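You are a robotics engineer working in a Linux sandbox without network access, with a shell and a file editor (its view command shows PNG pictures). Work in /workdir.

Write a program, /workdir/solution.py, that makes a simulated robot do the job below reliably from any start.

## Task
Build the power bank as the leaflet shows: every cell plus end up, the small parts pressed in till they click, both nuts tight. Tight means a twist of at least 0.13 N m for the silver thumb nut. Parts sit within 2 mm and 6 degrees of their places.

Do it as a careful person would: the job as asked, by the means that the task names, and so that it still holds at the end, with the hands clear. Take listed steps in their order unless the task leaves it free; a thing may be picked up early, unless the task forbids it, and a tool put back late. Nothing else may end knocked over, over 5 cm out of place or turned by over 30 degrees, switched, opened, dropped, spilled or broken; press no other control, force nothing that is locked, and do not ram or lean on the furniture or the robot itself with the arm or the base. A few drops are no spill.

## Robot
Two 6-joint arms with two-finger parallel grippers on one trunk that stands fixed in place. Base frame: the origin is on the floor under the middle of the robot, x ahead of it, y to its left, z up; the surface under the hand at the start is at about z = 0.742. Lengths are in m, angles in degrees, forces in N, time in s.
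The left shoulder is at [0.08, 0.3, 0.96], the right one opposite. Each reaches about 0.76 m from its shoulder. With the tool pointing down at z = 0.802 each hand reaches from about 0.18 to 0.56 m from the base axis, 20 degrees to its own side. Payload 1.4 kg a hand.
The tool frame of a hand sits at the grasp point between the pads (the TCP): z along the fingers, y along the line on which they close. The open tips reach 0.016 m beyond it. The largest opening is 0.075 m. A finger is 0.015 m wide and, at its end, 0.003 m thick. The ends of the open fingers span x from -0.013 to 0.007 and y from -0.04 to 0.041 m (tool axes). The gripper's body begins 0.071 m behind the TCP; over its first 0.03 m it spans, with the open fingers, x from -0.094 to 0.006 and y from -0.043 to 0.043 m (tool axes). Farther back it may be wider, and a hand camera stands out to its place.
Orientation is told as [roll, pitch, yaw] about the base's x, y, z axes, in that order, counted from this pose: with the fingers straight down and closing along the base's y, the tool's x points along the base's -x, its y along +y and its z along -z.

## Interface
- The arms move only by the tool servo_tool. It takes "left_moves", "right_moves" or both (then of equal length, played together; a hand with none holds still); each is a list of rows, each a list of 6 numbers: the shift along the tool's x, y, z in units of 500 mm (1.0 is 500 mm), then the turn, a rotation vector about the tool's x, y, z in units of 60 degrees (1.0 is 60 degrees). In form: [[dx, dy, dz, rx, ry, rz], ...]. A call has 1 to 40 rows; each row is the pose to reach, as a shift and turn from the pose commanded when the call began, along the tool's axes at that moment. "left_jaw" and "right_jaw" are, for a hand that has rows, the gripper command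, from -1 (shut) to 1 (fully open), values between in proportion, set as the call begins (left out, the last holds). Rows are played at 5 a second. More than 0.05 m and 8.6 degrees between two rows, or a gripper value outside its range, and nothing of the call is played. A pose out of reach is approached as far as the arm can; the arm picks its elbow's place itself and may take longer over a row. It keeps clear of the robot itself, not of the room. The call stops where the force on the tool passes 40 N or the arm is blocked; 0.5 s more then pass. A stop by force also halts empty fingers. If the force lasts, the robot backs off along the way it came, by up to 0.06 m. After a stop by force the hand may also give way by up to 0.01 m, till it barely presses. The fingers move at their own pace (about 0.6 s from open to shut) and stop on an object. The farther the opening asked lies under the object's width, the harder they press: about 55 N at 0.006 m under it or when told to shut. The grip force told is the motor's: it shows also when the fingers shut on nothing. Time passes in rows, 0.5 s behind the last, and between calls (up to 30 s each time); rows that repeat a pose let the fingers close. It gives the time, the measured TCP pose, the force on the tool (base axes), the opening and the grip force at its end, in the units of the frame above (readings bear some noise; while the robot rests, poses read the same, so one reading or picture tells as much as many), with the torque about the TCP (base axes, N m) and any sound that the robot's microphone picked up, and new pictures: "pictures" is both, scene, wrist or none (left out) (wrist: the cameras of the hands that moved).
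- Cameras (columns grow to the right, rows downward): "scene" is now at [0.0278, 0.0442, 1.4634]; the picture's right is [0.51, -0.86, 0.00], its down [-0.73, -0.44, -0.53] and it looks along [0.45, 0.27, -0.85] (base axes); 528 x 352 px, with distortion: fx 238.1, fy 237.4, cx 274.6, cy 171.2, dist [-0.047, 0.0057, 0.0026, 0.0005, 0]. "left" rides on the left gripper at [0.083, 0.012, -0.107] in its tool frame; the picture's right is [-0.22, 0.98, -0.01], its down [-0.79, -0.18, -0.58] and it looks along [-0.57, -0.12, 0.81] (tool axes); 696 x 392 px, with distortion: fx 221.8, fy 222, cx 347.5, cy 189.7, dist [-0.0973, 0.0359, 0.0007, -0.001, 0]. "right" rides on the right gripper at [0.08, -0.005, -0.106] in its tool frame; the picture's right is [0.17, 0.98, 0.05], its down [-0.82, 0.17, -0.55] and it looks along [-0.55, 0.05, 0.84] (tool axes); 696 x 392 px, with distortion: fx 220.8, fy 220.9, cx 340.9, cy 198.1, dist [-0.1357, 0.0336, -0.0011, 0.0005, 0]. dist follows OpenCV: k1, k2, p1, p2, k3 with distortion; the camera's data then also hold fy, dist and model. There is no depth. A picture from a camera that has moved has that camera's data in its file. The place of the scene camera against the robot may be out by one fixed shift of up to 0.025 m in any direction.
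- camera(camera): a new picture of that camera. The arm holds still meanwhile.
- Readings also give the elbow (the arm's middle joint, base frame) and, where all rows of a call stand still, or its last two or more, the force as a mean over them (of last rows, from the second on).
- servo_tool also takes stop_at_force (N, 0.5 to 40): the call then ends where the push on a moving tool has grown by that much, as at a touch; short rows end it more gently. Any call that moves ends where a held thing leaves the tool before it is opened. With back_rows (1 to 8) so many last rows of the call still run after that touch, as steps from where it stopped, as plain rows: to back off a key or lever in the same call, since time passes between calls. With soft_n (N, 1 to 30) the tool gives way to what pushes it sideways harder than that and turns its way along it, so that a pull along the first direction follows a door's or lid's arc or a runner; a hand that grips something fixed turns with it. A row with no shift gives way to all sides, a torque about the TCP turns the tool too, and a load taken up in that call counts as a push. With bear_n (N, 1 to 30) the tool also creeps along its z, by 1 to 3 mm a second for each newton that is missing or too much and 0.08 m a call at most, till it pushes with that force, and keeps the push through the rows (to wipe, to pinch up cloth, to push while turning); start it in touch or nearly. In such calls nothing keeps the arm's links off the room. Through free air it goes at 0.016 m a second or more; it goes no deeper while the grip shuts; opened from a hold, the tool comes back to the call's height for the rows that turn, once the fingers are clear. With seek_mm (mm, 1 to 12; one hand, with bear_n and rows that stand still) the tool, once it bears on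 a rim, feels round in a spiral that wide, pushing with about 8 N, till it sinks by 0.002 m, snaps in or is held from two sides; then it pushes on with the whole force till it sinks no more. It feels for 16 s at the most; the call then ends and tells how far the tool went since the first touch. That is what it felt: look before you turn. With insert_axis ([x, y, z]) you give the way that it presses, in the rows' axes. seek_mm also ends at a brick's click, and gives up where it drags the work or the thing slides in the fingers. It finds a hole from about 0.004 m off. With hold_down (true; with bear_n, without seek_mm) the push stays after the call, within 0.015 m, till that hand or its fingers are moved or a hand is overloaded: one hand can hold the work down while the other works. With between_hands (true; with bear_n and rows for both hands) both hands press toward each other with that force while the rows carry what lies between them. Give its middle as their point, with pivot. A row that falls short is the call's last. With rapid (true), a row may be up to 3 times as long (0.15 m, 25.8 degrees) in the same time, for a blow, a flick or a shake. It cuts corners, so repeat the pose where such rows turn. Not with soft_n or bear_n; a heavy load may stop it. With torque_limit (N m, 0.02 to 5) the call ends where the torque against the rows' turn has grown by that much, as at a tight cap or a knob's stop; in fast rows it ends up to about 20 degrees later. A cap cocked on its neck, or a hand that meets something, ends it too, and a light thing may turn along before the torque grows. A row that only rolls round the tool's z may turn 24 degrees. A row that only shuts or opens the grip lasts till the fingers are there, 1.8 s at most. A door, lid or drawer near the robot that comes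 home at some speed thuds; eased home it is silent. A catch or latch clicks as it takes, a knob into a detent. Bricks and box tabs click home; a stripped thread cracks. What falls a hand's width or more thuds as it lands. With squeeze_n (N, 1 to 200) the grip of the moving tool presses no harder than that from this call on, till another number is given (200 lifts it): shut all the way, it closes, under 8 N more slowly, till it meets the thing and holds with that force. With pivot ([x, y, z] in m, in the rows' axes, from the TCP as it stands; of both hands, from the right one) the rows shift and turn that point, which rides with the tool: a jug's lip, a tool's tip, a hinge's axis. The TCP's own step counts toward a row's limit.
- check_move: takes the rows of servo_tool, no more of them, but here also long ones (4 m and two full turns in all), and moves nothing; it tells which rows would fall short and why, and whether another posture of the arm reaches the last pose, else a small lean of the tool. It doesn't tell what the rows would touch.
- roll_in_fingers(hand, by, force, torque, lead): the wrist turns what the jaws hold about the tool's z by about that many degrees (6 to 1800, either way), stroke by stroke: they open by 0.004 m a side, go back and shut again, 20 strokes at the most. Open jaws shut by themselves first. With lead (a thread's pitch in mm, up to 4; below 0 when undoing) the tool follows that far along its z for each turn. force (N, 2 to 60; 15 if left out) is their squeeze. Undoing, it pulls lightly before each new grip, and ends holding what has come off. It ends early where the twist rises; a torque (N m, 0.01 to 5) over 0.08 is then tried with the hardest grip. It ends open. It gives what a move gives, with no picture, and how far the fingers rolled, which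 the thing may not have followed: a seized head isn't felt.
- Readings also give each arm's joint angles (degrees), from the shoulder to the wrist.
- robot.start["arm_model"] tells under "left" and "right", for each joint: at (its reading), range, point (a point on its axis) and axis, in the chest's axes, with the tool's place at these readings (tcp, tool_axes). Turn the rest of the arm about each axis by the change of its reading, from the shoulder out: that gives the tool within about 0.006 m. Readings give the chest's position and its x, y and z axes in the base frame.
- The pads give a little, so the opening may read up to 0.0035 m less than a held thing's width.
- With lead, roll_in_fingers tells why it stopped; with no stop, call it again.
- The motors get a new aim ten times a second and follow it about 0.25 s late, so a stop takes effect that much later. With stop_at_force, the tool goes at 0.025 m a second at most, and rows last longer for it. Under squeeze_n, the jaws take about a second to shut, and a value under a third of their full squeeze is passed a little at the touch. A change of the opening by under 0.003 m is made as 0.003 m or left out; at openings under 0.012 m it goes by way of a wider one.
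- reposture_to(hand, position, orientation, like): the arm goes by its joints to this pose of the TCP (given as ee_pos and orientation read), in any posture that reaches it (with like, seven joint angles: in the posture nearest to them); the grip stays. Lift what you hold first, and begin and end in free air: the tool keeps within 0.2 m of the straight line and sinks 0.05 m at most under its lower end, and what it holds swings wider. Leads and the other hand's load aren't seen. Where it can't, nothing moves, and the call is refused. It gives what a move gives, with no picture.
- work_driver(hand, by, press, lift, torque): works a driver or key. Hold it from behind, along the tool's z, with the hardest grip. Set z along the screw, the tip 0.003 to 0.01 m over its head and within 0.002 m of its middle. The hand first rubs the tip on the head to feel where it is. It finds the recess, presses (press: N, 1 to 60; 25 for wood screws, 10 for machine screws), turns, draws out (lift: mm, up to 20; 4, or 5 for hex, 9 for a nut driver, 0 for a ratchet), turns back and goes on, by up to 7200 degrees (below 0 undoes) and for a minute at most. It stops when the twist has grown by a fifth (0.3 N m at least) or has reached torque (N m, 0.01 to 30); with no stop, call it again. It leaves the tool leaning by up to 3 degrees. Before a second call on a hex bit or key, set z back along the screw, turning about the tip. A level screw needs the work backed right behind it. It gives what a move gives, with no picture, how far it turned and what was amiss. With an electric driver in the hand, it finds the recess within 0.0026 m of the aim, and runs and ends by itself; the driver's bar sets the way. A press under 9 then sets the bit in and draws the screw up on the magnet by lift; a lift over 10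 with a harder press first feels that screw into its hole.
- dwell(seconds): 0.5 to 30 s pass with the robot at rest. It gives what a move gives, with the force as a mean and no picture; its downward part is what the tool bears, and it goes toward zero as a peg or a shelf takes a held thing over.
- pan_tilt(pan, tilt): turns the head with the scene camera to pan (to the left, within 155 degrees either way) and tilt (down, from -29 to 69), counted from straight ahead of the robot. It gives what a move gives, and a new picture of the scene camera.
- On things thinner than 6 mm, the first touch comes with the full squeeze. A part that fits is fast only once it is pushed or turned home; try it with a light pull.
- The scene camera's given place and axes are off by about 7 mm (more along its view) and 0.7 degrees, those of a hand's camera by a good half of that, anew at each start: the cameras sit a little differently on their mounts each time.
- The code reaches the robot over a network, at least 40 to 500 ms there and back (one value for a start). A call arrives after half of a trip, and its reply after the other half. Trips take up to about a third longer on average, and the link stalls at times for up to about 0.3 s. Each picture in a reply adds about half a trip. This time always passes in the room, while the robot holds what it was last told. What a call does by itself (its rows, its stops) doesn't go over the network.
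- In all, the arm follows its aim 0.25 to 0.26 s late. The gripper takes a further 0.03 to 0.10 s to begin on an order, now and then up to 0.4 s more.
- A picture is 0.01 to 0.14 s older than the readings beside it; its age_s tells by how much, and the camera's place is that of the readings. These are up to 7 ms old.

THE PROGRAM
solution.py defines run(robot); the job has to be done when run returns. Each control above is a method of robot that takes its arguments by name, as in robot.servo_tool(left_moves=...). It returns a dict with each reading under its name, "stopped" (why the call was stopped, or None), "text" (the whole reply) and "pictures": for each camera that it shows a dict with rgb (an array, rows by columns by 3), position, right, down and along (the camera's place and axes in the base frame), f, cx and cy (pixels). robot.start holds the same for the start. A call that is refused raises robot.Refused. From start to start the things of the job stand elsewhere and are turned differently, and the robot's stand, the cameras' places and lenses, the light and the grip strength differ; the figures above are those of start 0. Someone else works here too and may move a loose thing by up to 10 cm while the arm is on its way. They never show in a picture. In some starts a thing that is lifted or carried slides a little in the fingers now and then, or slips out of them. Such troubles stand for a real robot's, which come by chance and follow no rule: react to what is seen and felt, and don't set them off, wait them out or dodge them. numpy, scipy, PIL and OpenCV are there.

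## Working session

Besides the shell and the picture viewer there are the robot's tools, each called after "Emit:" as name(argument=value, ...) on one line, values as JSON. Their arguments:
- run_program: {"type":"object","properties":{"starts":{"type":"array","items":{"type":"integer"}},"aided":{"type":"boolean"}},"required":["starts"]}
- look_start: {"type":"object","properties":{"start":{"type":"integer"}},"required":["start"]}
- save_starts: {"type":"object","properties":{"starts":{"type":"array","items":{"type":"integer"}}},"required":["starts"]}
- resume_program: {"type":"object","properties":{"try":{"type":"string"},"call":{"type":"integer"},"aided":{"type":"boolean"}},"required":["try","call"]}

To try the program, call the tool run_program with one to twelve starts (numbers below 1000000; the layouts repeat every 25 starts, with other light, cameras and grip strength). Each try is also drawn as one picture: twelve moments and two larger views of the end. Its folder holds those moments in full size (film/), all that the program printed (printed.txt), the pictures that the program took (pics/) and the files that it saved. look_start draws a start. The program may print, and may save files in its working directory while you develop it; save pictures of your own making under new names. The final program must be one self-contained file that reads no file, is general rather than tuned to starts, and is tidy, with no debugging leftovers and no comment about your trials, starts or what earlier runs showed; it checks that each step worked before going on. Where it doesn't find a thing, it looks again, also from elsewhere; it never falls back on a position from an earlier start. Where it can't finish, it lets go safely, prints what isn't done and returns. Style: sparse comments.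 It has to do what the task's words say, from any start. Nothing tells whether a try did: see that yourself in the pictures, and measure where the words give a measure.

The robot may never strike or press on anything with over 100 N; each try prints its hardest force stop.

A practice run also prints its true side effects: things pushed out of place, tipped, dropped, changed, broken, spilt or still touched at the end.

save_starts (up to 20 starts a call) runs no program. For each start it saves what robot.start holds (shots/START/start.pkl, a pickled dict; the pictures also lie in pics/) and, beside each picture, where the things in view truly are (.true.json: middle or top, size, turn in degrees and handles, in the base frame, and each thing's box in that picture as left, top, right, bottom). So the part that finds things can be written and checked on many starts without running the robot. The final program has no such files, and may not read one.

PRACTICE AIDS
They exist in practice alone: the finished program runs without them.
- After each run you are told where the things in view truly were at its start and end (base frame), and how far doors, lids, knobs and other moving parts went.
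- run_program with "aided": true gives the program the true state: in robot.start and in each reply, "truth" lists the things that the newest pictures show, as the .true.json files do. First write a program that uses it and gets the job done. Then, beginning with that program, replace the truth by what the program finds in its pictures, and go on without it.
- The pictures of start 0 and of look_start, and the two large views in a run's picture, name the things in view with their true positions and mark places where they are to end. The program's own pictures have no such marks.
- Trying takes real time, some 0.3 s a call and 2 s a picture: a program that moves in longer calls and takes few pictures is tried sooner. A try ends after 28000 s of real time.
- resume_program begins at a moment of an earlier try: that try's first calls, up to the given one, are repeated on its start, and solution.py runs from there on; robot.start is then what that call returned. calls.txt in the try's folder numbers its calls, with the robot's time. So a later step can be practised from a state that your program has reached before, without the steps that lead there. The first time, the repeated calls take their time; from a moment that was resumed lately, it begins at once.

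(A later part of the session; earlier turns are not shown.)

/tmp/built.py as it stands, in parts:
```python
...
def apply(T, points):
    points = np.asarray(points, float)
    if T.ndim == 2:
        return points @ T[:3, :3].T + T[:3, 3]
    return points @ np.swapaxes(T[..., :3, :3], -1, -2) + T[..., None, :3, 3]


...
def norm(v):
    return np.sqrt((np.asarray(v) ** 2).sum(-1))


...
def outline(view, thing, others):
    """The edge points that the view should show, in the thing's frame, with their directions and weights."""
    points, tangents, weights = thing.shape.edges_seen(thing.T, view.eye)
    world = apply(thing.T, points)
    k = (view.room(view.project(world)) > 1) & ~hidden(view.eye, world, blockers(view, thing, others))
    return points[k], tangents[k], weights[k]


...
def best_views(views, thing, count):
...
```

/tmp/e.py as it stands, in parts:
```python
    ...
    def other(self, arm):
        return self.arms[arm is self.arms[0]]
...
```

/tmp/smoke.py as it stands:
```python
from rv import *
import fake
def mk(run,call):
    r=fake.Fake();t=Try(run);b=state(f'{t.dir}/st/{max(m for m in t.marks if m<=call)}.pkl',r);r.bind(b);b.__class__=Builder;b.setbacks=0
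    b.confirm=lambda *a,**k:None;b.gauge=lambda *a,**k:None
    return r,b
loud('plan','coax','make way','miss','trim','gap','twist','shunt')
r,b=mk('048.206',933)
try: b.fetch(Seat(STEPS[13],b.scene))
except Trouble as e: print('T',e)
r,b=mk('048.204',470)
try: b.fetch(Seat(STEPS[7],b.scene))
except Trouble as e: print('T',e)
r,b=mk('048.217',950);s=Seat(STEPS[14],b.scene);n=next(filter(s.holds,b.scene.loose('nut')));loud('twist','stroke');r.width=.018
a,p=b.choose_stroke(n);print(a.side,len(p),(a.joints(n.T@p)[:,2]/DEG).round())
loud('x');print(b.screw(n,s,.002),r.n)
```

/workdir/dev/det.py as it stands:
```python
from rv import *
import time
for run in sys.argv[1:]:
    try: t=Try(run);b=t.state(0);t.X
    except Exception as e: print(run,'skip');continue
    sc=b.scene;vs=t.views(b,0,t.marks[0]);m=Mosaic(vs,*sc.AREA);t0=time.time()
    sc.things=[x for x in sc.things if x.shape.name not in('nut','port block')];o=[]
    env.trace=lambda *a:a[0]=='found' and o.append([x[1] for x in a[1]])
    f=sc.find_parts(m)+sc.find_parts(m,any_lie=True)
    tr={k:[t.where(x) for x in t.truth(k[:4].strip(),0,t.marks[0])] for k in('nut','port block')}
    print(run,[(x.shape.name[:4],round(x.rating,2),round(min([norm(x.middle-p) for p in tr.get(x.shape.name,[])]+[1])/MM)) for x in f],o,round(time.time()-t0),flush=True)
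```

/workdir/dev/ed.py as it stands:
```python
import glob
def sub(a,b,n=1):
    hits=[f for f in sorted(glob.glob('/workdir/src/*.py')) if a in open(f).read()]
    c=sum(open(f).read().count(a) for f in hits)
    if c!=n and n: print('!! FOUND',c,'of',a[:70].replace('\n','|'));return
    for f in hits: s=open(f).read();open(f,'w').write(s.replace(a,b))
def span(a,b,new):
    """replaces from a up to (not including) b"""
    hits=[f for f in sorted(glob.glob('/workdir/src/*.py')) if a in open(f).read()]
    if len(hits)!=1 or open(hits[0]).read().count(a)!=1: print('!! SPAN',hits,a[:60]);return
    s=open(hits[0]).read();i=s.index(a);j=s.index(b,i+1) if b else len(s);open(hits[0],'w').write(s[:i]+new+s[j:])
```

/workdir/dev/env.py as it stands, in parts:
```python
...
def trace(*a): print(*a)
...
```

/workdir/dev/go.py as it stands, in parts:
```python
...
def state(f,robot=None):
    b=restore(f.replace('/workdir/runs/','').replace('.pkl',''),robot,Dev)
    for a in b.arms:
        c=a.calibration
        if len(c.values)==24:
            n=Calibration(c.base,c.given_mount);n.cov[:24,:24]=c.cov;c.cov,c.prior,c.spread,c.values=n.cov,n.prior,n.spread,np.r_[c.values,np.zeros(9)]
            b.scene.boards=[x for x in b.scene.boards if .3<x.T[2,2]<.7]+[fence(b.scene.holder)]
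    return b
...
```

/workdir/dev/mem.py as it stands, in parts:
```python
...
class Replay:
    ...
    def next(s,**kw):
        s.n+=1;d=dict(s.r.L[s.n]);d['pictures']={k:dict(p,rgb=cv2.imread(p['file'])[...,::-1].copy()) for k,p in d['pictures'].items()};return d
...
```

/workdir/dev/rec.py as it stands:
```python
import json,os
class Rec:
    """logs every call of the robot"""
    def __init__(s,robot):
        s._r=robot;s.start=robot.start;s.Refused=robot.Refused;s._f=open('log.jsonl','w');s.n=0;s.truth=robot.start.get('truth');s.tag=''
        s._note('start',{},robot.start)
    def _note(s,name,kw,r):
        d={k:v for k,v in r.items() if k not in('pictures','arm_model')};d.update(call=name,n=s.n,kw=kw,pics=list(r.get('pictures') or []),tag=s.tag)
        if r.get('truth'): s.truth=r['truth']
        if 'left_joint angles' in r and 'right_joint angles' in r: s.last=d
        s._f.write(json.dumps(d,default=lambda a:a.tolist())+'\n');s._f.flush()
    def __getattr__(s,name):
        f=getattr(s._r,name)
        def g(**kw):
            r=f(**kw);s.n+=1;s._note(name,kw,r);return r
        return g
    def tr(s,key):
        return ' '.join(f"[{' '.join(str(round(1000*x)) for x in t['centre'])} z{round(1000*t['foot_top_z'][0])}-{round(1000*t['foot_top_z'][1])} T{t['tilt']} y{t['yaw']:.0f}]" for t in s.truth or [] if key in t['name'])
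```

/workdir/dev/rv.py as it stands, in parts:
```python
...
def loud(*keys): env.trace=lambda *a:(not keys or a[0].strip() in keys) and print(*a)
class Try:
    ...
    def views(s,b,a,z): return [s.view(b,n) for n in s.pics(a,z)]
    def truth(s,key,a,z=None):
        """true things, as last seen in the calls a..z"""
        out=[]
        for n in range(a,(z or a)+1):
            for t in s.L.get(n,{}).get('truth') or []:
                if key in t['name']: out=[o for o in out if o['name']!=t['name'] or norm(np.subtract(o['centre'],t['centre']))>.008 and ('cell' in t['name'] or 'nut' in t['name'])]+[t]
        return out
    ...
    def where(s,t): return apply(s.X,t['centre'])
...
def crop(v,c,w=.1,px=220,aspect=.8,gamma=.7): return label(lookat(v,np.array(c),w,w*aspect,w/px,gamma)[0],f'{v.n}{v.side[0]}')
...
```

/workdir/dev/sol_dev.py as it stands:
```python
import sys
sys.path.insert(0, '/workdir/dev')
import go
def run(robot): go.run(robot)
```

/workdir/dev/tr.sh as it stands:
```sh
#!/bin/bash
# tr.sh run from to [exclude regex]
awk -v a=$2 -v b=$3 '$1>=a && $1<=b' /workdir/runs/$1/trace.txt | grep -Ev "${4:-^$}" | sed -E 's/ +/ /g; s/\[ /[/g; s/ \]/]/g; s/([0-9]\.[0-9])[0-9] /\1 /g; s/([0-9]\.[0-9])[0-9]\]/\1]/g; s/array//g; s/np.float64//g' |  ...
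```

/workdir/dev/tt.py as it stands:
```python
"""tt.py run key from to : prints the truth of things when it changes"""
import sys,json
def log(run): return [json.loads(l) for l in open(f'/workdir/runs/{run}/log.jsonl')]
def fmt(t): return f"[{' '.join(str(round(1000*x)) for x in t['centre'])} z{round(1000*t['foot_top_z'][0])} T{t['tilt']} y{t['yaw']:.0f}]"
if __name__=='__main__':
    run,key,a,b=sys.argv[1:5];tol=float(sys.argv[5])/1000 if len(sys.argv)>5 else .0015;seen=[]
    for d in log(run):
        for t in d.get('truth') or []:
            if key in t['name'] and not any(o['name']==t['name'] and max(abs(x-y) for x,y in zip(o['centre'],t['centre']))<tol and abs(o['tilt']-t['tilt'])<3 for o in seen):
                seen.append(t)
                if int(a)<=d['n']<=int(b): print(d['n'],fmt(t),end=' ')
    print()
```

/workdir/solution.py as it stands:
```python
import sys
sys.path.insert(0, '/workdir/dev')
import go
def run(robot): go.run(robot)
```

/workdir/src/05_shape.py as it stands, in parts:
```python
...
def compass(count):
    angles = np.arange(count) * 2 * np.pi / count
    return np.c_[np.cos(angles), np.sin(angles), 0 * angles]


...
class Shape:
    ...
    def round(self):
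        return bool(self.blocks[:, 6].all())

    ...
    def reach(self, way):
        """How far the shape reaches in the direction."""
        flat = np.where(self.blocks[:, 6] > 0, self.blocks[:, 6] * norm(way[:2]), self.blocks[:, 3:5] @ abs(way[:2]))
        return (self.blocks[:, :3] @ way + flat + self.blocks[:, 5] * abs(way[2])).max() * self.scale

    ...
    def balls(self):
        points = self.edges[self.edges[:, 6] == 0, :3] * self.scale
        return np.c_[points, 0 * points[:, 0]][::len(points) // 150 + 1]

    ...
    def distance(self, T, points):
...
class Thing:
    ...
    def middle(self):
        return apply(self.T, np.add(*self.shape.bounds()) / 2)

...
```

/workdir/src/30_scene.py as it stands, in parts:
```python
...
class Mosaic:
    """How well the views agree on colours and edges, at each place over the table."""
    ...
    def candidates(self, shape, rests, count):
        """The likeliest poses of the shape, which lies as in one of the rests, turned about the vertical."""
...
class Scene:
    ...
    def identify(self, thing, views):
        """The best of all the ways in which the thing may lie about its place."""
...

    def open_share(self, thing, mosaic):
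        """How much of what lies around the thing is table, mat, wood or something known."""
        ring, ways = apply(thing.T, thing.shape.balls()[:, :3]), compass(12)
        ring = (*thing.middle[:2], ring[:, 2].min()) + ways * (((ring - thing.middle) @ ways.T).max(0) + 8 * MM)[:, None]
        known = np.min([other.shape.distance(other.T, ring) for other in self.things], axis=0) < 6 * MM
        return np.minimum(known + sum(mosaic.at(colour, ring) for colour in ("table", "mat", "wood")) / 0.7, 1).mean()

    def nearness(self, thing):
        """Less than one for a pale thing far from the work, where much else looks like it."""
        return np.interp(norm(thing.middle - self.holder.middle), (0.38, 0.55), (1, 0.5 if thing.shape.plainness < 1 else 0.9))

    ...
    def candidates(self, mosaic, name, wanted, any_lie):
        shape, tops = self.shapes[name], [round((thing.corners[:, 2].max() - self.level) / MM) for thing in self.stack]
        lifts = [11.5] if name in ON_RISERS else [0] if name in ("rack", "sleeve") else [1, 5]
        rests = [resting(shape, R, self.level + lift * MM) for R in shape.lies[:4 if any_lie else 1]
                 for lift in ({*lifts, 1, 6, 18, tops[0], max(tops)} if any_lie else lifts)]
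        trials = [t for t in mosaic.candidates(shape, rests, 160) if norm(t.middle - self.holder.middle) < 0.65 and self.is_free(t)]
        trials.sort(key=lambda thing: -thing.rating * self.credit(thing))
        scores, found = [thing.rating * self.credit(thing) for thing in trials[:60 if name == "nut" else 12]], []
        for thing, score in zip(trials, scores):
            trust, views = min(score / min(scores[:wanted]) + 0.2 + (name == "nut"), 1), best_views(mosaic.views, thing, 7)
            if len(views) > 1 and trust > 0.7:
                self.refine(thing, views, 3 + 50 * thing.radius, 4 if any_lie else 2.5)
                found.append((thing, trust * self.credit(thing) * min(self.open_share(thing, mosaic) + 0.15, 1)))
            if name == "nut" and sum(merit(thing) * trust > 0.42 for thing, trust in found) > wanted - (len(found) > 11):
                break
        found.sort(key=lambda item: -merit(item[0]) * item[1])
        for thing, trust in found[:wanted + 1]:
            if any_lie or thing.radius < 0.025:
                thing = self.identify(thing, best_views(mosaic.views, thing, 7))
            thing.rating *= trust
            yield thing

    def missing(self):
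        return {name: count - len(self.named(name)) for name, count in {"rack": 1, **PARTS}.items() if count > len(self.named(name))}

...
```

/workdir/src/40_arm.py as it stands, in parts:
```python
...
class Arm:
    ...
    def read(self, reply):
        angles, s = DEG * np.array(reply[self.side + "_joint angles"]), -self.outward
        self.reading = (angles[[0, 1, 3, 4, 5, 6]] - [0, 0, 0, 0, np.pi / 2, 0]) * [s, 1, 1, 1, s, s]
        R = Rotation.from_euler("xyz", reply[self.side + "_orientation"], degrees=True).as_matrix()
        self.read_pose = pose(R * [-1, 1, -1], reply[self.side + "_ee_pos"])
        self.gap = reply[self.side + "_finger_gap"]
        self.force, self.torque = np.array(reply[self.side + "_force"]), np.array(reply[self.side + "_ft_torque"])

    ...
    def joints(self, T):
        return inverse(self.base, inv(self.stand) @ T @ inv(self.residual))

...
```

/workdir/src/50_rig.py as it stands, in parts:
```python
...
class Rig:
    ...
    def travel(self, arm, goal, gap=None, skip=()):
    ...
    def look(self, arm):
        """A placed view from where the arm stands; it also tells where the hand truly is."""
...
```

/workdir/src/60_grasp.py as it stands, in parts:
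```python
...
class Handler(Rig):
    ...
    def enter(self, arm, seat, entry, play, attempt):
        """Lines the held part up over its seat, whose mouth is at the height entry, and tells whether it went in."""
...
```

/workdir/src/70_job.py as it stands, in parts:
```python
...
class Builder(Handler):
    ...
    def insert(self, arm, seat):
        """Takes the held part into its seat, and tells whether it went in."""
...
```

```bash
cd /workdir; dev/r <<'E'
ims=[]
for run in ('049.206','048.217','048.219','049.223','046.15'):
    t=Try(run);b=t.state(0);t.X
    sc=b.scene;vs=t.views(b,0,t.marks[0]);m=Mosaic(vs,*sc.AREA)
    sc.things=[x for x in sc.things if x.shape.name!='nut']
    tr=[t.where(x) for x in t.truth('nut',0,t.marks[0])]
    for x in sc.candidates(m,'nut',2,False):
        d=round(min(norm(x.middle-p) for p in tr)/MM);V=best_views(vs,x,7)
        print(run,(x.middle/MM).round(),'lift',round((x.T[2,3]-x.shape.reach(-x.T[2,:3])-sc.level)/MM),'tilt',round(np.arccos(x.T[2,2])/DEG),round(x.rating,2),d,[len(outline(v,x,sc.things)[0]) for v in V],round(norm(V[0].eye-x.middle),2))
        for v in V[:2]: ims.append(crop(v,x.middle,.07,200))
out(ims,1200)
E
```

```text
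049.206 [429.  89. 752.] lift -1 tilt 2 0.46 0 [82, 93, 95, 81, 93, 91, 99] 0.29
049.206 [750. -55. 753.] lift -1 tilt 1 0.29 3 [98, 99, 99, 99, 98, 99, 101] 0.43
049.206 [ 574. -297.  756.] lift -1 tilt 54 0.34 299 [107, 109, 116, 141, 127, 96, 110] 0.36
048.217 [ 373. -229.  746.] lift -2 tilt 2 0.48 1 [68, 83, 93, 95, 82, 91, 95] 0.27
048.217 [ 371. -152.  745.] lift -2 tilt 2 0.4 0 [69, 88, 81, 90, 97, 98, 97] 0.27
048.217 [ 413. -546.  751.] lift 3 tilt 2 0.27 319 [81, 86, 96, 99, 99, 103, 100] 0.29
048.219 [390. 187. 737.] lift -2 tilt 2 0.4 0 [91, 69, 82, 88, 96, 82, 98] 0.31
048.219 [409.  78. 737.] lift -2 tilt 3 0.36 1 [89, 86, 95, 91, 91, 95, 97] 0.33
048.219 [ 601. -159.  742.] lift 2 tilt 1 0.16 305 [95, 97, 95, 97, 101, 99, 93] 0.39
049.223 [464.  -5. 738.] lift -1 tilt 1 0.52 1 [81, 93, 82, 90, 96, 92, 94] 0.27
049.223 [ 723. -178.  739.] lift 0 tilt 2 0.45 3 [91, 98, 101, 98, 96, 100, 99] 0.34
049.223 [ 538. -256.  745.] lift 3 tilt 49 0.34 200 [108, 96, 120, 109, 111, 101, 106] 0.31
046.15 [ 553. -313.  760.] lift 3 tilt 3 0.38 1 [91, 95, 95, 99, 99, 98, 96] 0.41
046.15 [ 307. -383.  756.] lift -2 tilt 2 0.32 2 [98, 97, 103, 104, 99, 0] 0.51
046.15 [ 420. -348.  759.] lift -1 tilt 38 0.31 119 [91, 97, 96, 103, 151, 127, 113] 0.33
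```

View /workdir/v/a.png

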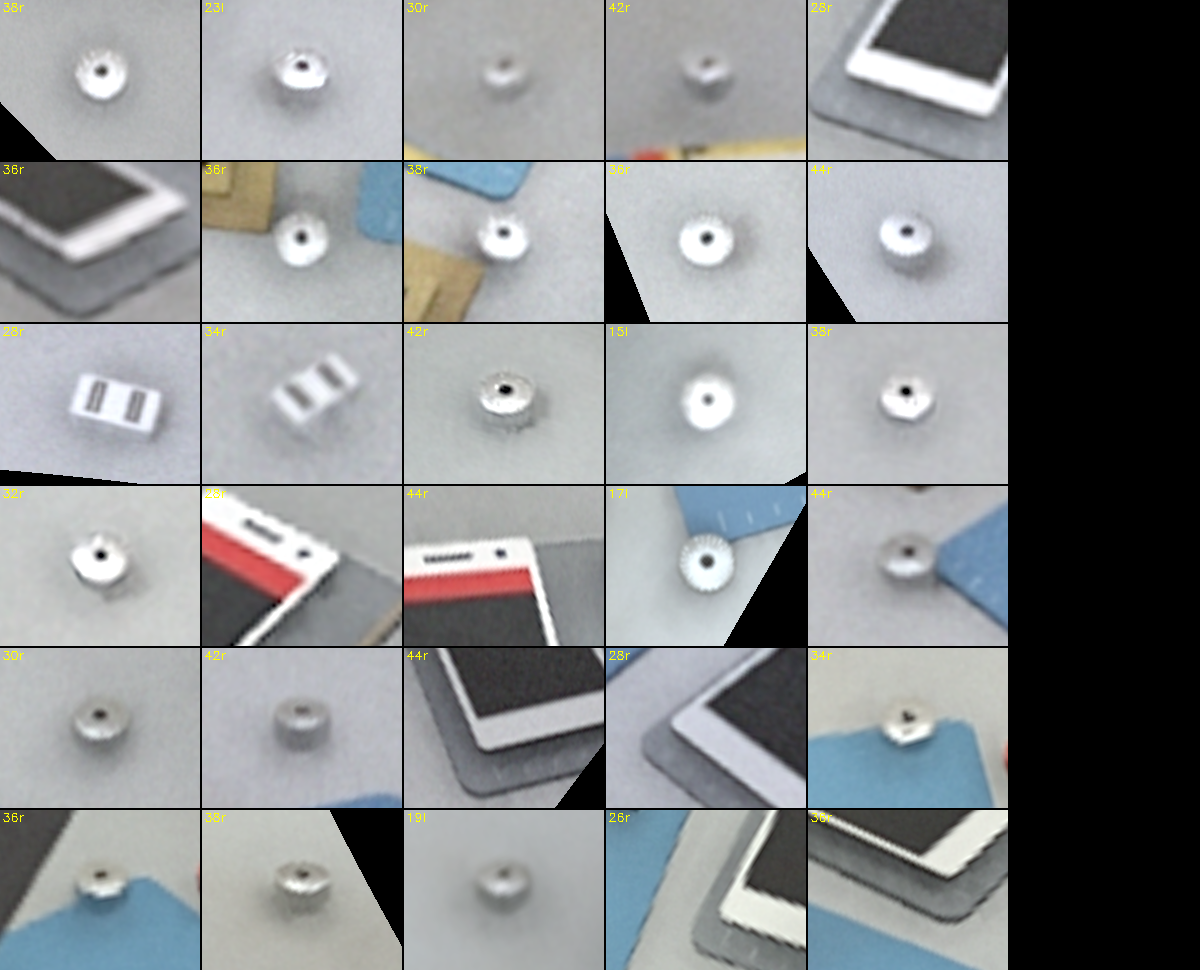

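```bash
cd /workdir && python - <<'E'
import sys;sys.path.insert(0,'dev')
from ed import *
span('    def open_share(','    def nearness(','''    def open_share(self, thing, mosaic):
        """How much of what lies around the thing is table, mat, wood or something known, less what is black."""
        ring, ways = apply(thing.T, thing.shape.balls()[:, :3]), compass(24)
        reach = ((ring - thing.middle) @ ways.T).max(0) + np.tile([8, 18], 12) * MM
        ring = (*thing.middle[:2], ring[:, 2].min()) + ways * reach[:, None]
        known = np.min([other.shape.distance(other.T, ring) for other in self.things + self.boards], axis=0) < 6 * MM
        bare = np.minimum(sum(mosaic.at(colour, ring) for colour in ("table", "mat", "wood")) / 0.7, 1)
        return np.where(known, 1, bare - mosaic.at("black", ring)).mean()

''')
sub('''        for thing, trust in found[:wanted + 1]:
            if any_lie or thing.radius < 0.025:
                thing = self.identify(thing, best_views(mosaic.views, thing, 7))
            thing.rating *= trust
''','''        for thing, trust in found[:wanted + 1]:
            if any_lie or thing.radius < 0.025:
                thing = self.identify(thing, best_views(mosaic.views, thing, 7))
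            thing.rating *= min(trust, self.open_share(thing, mosaic) + 0.15)
''')
s=open('dev/det.py').read()
s=s.replace("if x.shape.name not in('nut','port block')]","if x.shape.name in('holder','jig')]").replace("t0=time.time()\n","t0=time.time();old=list(sc.things)\n")
s=s[:s.index('    print(run,[(x.shape')]+'''    bad=[(x.shape.name,round(float(x.rating),2)) for x in f if min([norm(x.middle-p) for p in tr.get(x.shape.name,[y.middle for y in old if y.shape.name==x.shape.name])]+[1])>.008]
    print(run,'BAD',bad,sc.missing(),[x[-2:] for x in o[9:]],round(time.time()-t0),flush=True)
'''
open('dev/det.py','w').write(s)
E
(python dev/det.py 049.200 049.219 049.206 047.102 048.222 049.223 047.110 > /tmp/det1 2>&1 &) ; timeout 560 python dev/det.py 049.212 048.214 046.15 048.217 049.218 048.219 048.211 > /tmp/det2 2>&1; sleep 5; cat /tmp/det1 /tmp/det2 | sed 's/np.float64//g'
```

```text
049.200 BAD [] {} [[65], [40, 13], [53, 31]] 35
049.219 BAD [] {} [[71, 18], [35, 14], [36, 19]] 42
049.206 BAD [] {} [[59, 15], [57, 21], [29, 20]] 39
047.102 BAD [] {} [[61, 29], [38, 16], [50, 26]] 33
048.222 BAD [] {} [[59, 32], [55, 33], [44, 16]] 39
049.223 BAD [] {} [[58, 21], [60, 17], [45, 16]] 30
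047.110 BAD [] {} [[45, 19], [54, 17], [39, 24]] 34
049.212 BAD [] {} [[67, 22], [51, 14], [31, 29]] 40
048.214 BAD [] {} [[58, 16], [57, 36], [49, 9]] 33
046.15 BAD [] {} [[70], [64, 20], [32, 15]] 37
048.217 BAD [] {} [[58, 20], [36, 27], [40, 30]] 40
049.218 BAD [] {} [[54], [47, 16], [50, 21]] 28
048.219 BAD [] {} [[70, 17], [38, 26], [36, 25]] 39
048.211 BAD [] {} [[46, 24], [43, 11], [34, 16]] 34
```

```bash
cd /workdir && sed -n '/^def state/,/^def /p;/^class Dev/,/^def /p' dev/go.py | head -60
```

```text
class Dev(Builder):
    def advance(s,seat):
        r=s.robot;s.seat,s.calls=seat,r.n;V=[a.view for a in s.arms]
        for o in [s]+s.arms: o.robot=o.view=None
        f=os.path.abspath(f'st/{r.n}.pkl');pickle.dump(s,open(f,'wb'))
        print(json.dumps([f,key(r.last)]),file=open('/workdir/runs/index.txt','a'))
        for o in [s]+s.arms: o.robot=r
        for a,v in zip(s.arms,V): a.view=v
        env.trace('ADV',len(s.scene.stack)-1,seat.name,'t',round(r.last['time']),'cpu',round(time.process_time()))
        if r.last['time']>s.cap: raise Cap(len(s.scene.stack)-1)
        trim(0)
        return Builder.advance(s,seat)
def state(f,robot=None):
def state(f,robot=None):
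    b=restore(f.replace('/workdir/runs/','').replace('.pkl',''),robot,Dev)
    for a in b.arms:
        c=a.calibration
        if len(c.values)==24:
            n=Calibration(c.base,c.given_mount);n.cov[:24,:24]=c.cov;c.cov,c.prior,c.spread,c.values=n.cov,n.prior,n.spread,np.r_[c.values,np.zeros(9)]
            b.scene.boards=[x for x in b.scene.boards if .3<x.T[2,2]<.7]+[fence(b.scene.holder)]
    return b
class Cap(Exception): pass
def run(robot,upto=18,more=99,job=None,cap=5200):
```

```bash
cd /workdir && python - <<'E'
s=open('dev/go.py').read()
if 'leads' not in s:
  s=s.replace('''    return b
class Cap''','''    if not hasattr(b,'leads'):
        b.leads,b.lost,b.in_the_way=[],[],None
        for x in b.scene.things: x.dubious,x.origin=False,None
    return b
class Cap''')
open('dev/go.py','w').write(s)
E
cat >> /tmp/smoke.py <<'E'
for run,st in (('049.209',10),('049.221',16),('049.221',9),('049.221',14)):
    L=open(Try(run).dir+'/trace.txt').read().split('\n');n=[int(l.split()[0]) for l in L if f'ADV {st} ' in l][1]
    r,b=mk(run,n);s=b.seat;a=next(a for a in b.arms if a.held);r.width=a.width;loud('depth')
    b.travel(a,a.joints(s.at(s.hover)@inv(a.grip)));b.look(a)
    for k in (0,1): print(run,n,b.enter(a,s,*s.mouths[0],k))
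E
dev/r < /tmp/smoke.py 2>&1 | tail -32 | cut -c1-150; for r in 212 223 205; do grep 'ADV 10' runs/049_start$r/trace.txt | head -3; done
```

```text
plan top plate [642.66 103.46 764.88] None inf None
shunt top plate left 9.0 [340.   -40.   750.36] 1.0
   miss [0.54 0.86 0.31] 0.6 0
  gap 52.0 50.1
plan green cell [498.54 357.88 755.86] None inf None
shunt green cell left 3.6 [401.55  44.16 756.73] -0.0
   miss [2.1  0.3  0.13] 1.4 0
   miss [ 0.37  0.05 -0.01] 0.2 0
  gap 17.5 18.2
right 33 [56. 58. 59. 61. 62. 63. 65. 66. 67. 68. 69. 70. 70. 71. 71. 71. 71. 71. 71. 71. 70. 69. 69. 68. 67. 66. 64. 63. 62. 60. 59. 57. 56.]
False 1451
   depth [ -6.08  11.33 -24.55   2.85   2.21   0.45] [0 0 0] hook
049.209 713 True
   depth [-1.72  1.8  -8.96  0.65  0.73 -0.01] [0 0 0] stir
049.209 713 True
   depth [-11.14  -5.42 -15.87  -1.63   2.81   0.32] [0 0 0] hook
049.221 1204 False
   depth [ -1.76  -2.22 -10.38  -1.18   0.89   0.01] [0 0 0] seek
049.221 1204 True
   depth [ -8.43 -10.7  -17.94  -2.4    2.65  -0.02] [0 0 0] hook
049.221 727 True
   depth [-1.18 -2.49 -9.02 -1.13  0.51  0.01] [0 0 0] stir
049.221 727 True
   depth [ -2.45   0.78 -10.17   0.4    1.4    0.01] [0 0 0] seek
049.221 995 True
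   depth [ -2.45   0.78 -10.17   0.4    1.4    0.01] [0 0 0] seek
049.221 995 True
724 ADV 10 lamp chip t 1694 cpu 118
731 ADV 10 lamp chip t 1709 cpu 119
954 ADV 10 lamp chip t 2209 cpu 131
959 ADV 10 lamp chip t 2458 cpu 165
970 ADV 10 lamp chip t 2494 cpu 167
1179 ADV 10 lamp chip t 2988 cpu 179
632 ADV 10 lamp chip t 1652 cpu 137
644 ADV 10 lamp chip t 1681 cpu 137
731 ADV 10 lamp chip t 1888 cpu 143
```

```bash
cd /workdir && sed 's/go.run(robot)/go.run(robot,more=2,cap=500)/' dev/sol_dev.py > solution.py; cat solution.py; grep -n "^73[01]\b" runs/049_start212/calls.txt | cut -c1-120
```

```text
import sys
sys.path.insert(0, '/workdir/dev')
import go
def run(robot): go.run(robot,more=2,cap=500)
730:730 1709.3 s servo_tool
731:731 1709.5 s camera
```

Emit:
resume_program(try="049_start212", call=731, aided=true)

```text
start 212: the program ran to its end; ended at 2246 s after 219 calls; force stops 0; side effects: none; picture: runs/050_start212/film.png
truly, at the start (base frame, m): pink round cell middle [0.402, 0.165, 0.78], turned -95.0 degrees; pink round cell middle [0.438, 0.266, 0.78], turned -54.0 degrees; pink round cell middle [0.472, 0.232, 0.78], turned 102.0 degrees; pink round cell middle [0.369, 0.2, 0.78], turned 26.0 degrees; green round cell middle [0.437, 0.198, 0.78], turned 165.0 degrees; green round cell middle [0.63, 0.086, 0.775], turned 65.0 degrees; green round cell middle [0.404, 0.233, 0.78], turned 18.0 degrees; green round cell middle [0.334, 0.166, 0.78], turned -17.0 degrees; teal case sleeve middle [0.616, 0.164, 0.778], turned 156.0 degrees; yellow contact plate middle [0.648, -0.218, 0.757], turned 94.0 degrees; black top plate middle [0.659, -0.024, 0.757], turned 98.0 degrees; blue charge board middle [0.576, -0.186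, 0.757], turned -75.0 degrees; white port block middle [0.444, -0.079, 0.751], turned 91.0 degrees; square lamp chip middle [0.578, -0.324, 0.757], turned -97.0 degrees; silver thumb nut middle [0.633, -0.304, 0.754], turned -162.0 degrees; silver thumb nut middle [0.674, -0.328, 0.754], turned -106.0 degrees
truly, at the end (base frame, m): pink round cell middle [0.527, 0.002, 0.787], turned -104.0 degrees; pink round cell middle [0.525, -0.038, 0.787], turned -59.0 degrees; pink round cell middle [0.528, 0.023, 0.787], turned 121.0 degrees; green round cell middle [0.506, 0.004, 0.787], turned 56.0 degrees; green round cell middle [0.504, -0.037, 0.787], turned 30.0 degrees; green round cell middle [0.505, -0.016, 0.787], turned -94.0 degrees; green round cell middle [0.508, 0.023, 0.787], turned -60.0 degrees; teal case sleeve middle [0.575, 0.206, 0.778], turned 157.0 degrees; yellow contact plate middle [0.516, -0.007, 0.821], turned -93.0 degrees; black top plate middle [0.659, -0.024, 0.757], turned 98.0 degrees; blue charge board middle [0.516, -0.007, 0.825], turned -93.0 degrees; white port block middle [0.515, -0.03, 0.833], turned 87.0 degrees; square lamp chip middle [0.516, -0.005, 0.828], turned -93.0 degrees; silver thumb nut middle [0.634, -0.303, 0.754], turned -161.0 degrees; silver thumb nut middle [0.675, -0.327, 0.754], turned -104.0 degrees; white lamp dome middle [0.35, -0.058, 0.753], turned -33.0 degrees
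built 12
```

```bash
cd /workdir; W=140 dev/tr.sh 050_start212 0 220 'trim|miss|ADV|press (8|15|21|27) [^s]*$'; python dev/tt.py 050_start212 chip 0 150 0.9 | sed 's/ z[0-9]*//g' | cut -c1-1500
```

```text
0 RESUME /workdir/runs/049_start212/st/731.pkl 0.0019999999999988916
0 [580 -323 757 T0 y-96] 
```

```bash
cd /workdir && ls -la --time-style=full-iso runs/050_start212 | cut -c24-; cat runs/050_start212/trace.txt | wc -l;  head -c 600 runs/050_start212/trace.txt; tail -3 runs/050_start212/calls.txt; ls -la --time-style=full-iso runs/050_start212/st | cut -c24-
```

```text
ent    4096 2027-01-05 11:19:55.033421518 +0000 .
ent    4096 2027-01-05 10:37:46.925314886 +0000 ..
ent   20462 1970-01-01 00:00:00.000000000 +0000 calls.txt
ent    4096 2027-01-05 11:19:55.013421517 +0000 film
ent 1492364 1970-01-01 00:00:00.000000000 +0000 film.png
ent 1042771 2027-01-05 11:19:14.593419812 +0000 log.jsonl
ent   12288 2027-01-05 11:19:14.588809195 +0000 pics
ent       9 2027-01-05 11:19:06.613419476 +0000 printed.txt
ent     101 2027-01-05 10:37:46.929899584 +0000 solution.py
ent    4096 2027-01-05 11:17:35.981415653 +0000 st
ent    5451 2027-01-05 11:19:14.593419812 +0000 trace.txt
99
0 RESUME /workdir/runs/049_start212/st/731.pkl 0.0019999999999988916
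731 ADV 10 lamp chip t 1710 cpu 1
739    gauge [ 0.23 -0.05 -0.42  0.17 -2.77  0.05] [55, 46] 0.72 (array([-0.08,  0.01,  0.11]), 0.75, [37, 59], np.float64(0.27))
741    miss [-1.63 -0.24 -3.13] 1.2 147
743    miss [-0.61  2.18  1.34] 0.9 161
743     trim [-0.81  2.13 -0.81  2.09] 161
745     trim [-0.88 -0.7  -0.88 -0.69] 163
747     trim [0.54 0.28 0.56 0.24] 167
751    depth [ 5.63  8.71 -1.32  2.1  -1.25  0.13] [-2.4 -2.5  4.9] hook
754    gauge [ 0.58 -1.03  0.18 -0.39 -1.44  0.08] [53, 45] 0.67 (array([1.46, 0.13, 0.74948 2238.9 s servo_tool
949 2245.2 s servo_tool
950 2245.4 s camera

t    4096 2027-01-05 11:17:35.981415653 +0000 .
t    4096 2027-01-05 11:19:55.033421518 +0000 ..
t 2901660 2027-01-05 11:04:40.841382959 +0000 731.pkl
t 2902397 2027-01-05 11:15:02.587463700 +0000 871.pkl
t 2902362 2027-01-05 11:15:26.503392236 +0000 879.pkl
t 2902287 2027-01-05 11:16:18.749694206 +0000 900.pkl
t 2902453 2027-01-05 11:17:23.661415133 +0000 917.pkl
t 2902298 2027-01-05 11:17:35.983226787 +0000 925.pkl
```

```bash
cd /workdir && W=140 dev/tr.sh 050_start212 731 950 'trim|miss' | head -150
```

```text
731 ADV 10 lamp chip t 1710 cpu 1
739 gauge [0.2 -0.0 -0.4 0.1 -2.7 0.0] [55, 46] 0.7 (([-0.08, 0.01, 0.1]), 0.75, [37, 59], (0.27))
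751 depth [5.6 8.7 -1.3 2.1 -1.2 0.1] [-2.4 -2.5 4.9] hook
754 gauge [0.5 -1.0 0.1 -0.3 -1.4 0.0] [53, 45] 0.6 (([1.46, 0.13, 0.7]), 0.72, [37, 58], (0.27))
763 depth [-1.0 -1.0 -0.7 0.4 0.1 -0.0] [-4.2 -2.4 1.9] stir
764 press 8 [0.3 -0.5 7.9] 
765 press 15 [-4.2 -1.8 16.4] 
766 press 21 [-2.5 -0.8 21.2] 
767 press 27 [-0.9 -0.8 26.8] 
768 press 33 [-1.8 -0.5 32.7] 
774 gauge [-0.3 -0. -0.4 -0.7 -3.9 -0.5] [47, 40] 0.6 (([-1.23, -0.2 , -0.1]), 0.73, [34, 67], (0.25))
774 driven 2.7 2.5 2.2
780 gauge [1.4 -0.8 0.3 0.2 -0.9 0.1] [54, 45] 0.8 (([-0.26, 0.23, -0.5]), 0.68, [37, 59], (0.22))
790 depth [-5.9 13.9 -0.1 1.4 0.2 -1.2] [-1.2 -2.8 3.5] hook
793 gauge [0.6 -0.2 0.6 -1.0 2.9 -0.0] [55, 46] 0.8 (([0.08, 0.33, 0.4]), 0.73, [36, 57], (0.23))
801 depth [6. 9.3 -0.2 1.9 -1.2 0.0] [-6. -4.1 4.] hook
807 gauge [0.0 0.8 0.4 0.8 1.4 -0.3] [63] 0.9 (([0.68, -0.29, 0.7]), 0.7, [34, 60], (0.2))
818 depth [-2.2 1.0 -0.6 0.5 0.4 -0.1] [2.8 1.3 2.7] stir
821 gauge [-0.0 -0.2 -0.1 0.4 -0.5 -0.1] [61] 0.9 (([0.13, -0.08, 0.0]), 0.69, [35, 59], (0.2))
831 depth [-3.7 -9.8 -0.3 -1.5 1.1 0.3] [1.4 0.9 4.3] hook
837 gauge [1.0 0.4 0.9 0.3 2.0 0.4] [52, 44] 0.6 (([0.04, -0.91, -0.5]), 0.73, [33, 50], (0.24))
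849 depth [10.3 -9.9 0.2 -0.9 -1.3 1.5] [-1.6 1.4 5.6] hook
852 gauge [2.7 0.0 1.5 1.0 2.0 -0.2] [61] 0.6 (([-0.66, 0.16, -0.4]), 0.65, [35, 55], (0.24))
862 depth [-4.2 -1.5 1.1 -0.5 0.4 -0.1] [-2.3 -0.7 2.8] stir
867 gauge [-0.6 -0.0 0.4 -0.3 4.3 0.4] [61] 0.8 None
869 gauge [-0.7 0.0 0.3 0.2 3.9 -0.7] [60] 0.8 None
871 ADV 10 lamp chip t 2059 cpu 9
879 lies lamp chip [(1, 76, 135), (1, 76, 135), (1, 76, 135), (179, 27, 4), (1, 76, 135), (1, 76, 135), (1, 76, 135)]
879 review lamp chip [580.3 -193.5 746.3] 1 0.76
879 ADV 10 lamp chip t 2093 cpu 12
879 plan lamp chip [580.3 -193.5 746.3] right 2.9 40
881 seen [-0.9 0.3 0.2] 0.6 0.9 141
896 sunk [-0.3 2.4 1.0]
897 seen [0.3 -0.0 -0.3] 0.3 0.7 88
899 gap 16.2 17.4
900 gauge [-0.7 -1.0 1. -0.7 0.1 0.3] [43] 0.8 None
900 ADV 10 lamp chip t 2132 cpu 12
903 gauge [-1.8 0.0 -0.9 -0.6 -1.0 0.0] [26, 22] 0.5 (([0.22, 1.3 , 0.1]), 0.66, [38, 58], (0.25))
913 depth [0.1 -0.8 -1.4 0.7 0.6 -0.0] [0.5 0.8 5.1] hook
917 inspect lamp chip [0.1 -0.1 0.2 -0.4 0.4 -1.1] [50, 47, 40] 0.5 0
917 ADV 11 port block t 2169 cpu 14
917 plan port block [443.7 -85.7 740.0] right 1.8 25
920 seen [0.1 -0.0 0.0] 0.6 0.9 62
922 seen [1.5 0.1 -0.1] 0.5 0.9 44
924 gap 14.5 15.4
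925 gauge [1.2 -0.5 -0.0 0.2 -1.5 -0.7] [48] 0.7 None
925 ADV 11 port block t 2185 cpu 14
930 gauge [-0.1 2.4 1.0 0.5 0.9 0.2] [49, 41] 0.8 (([0.11, -0.5 , -0.4]), 0.77, [48, 86], (0.23))
936 depth [-0.9 0.0 -0.6 0.1 0.1 -0.1] [0.1 0.1 6.3] hook
937 press 8 [-0.7 -0.4 8.7] 
938 press 15 [1.4 1.9 15.8] 
939 press 21 [-3.5 -3.4 21.4] 
940 press 27 [-2.3 -1.4 26.4] 
941 press 33 [-0.4 -1.1 34.1] snap
947 inspect port block [-0.3 -0.1 -0.0 -0.5 0.8 -1.1] [53, 53, 44] 0.5 0
950 END 2245
```

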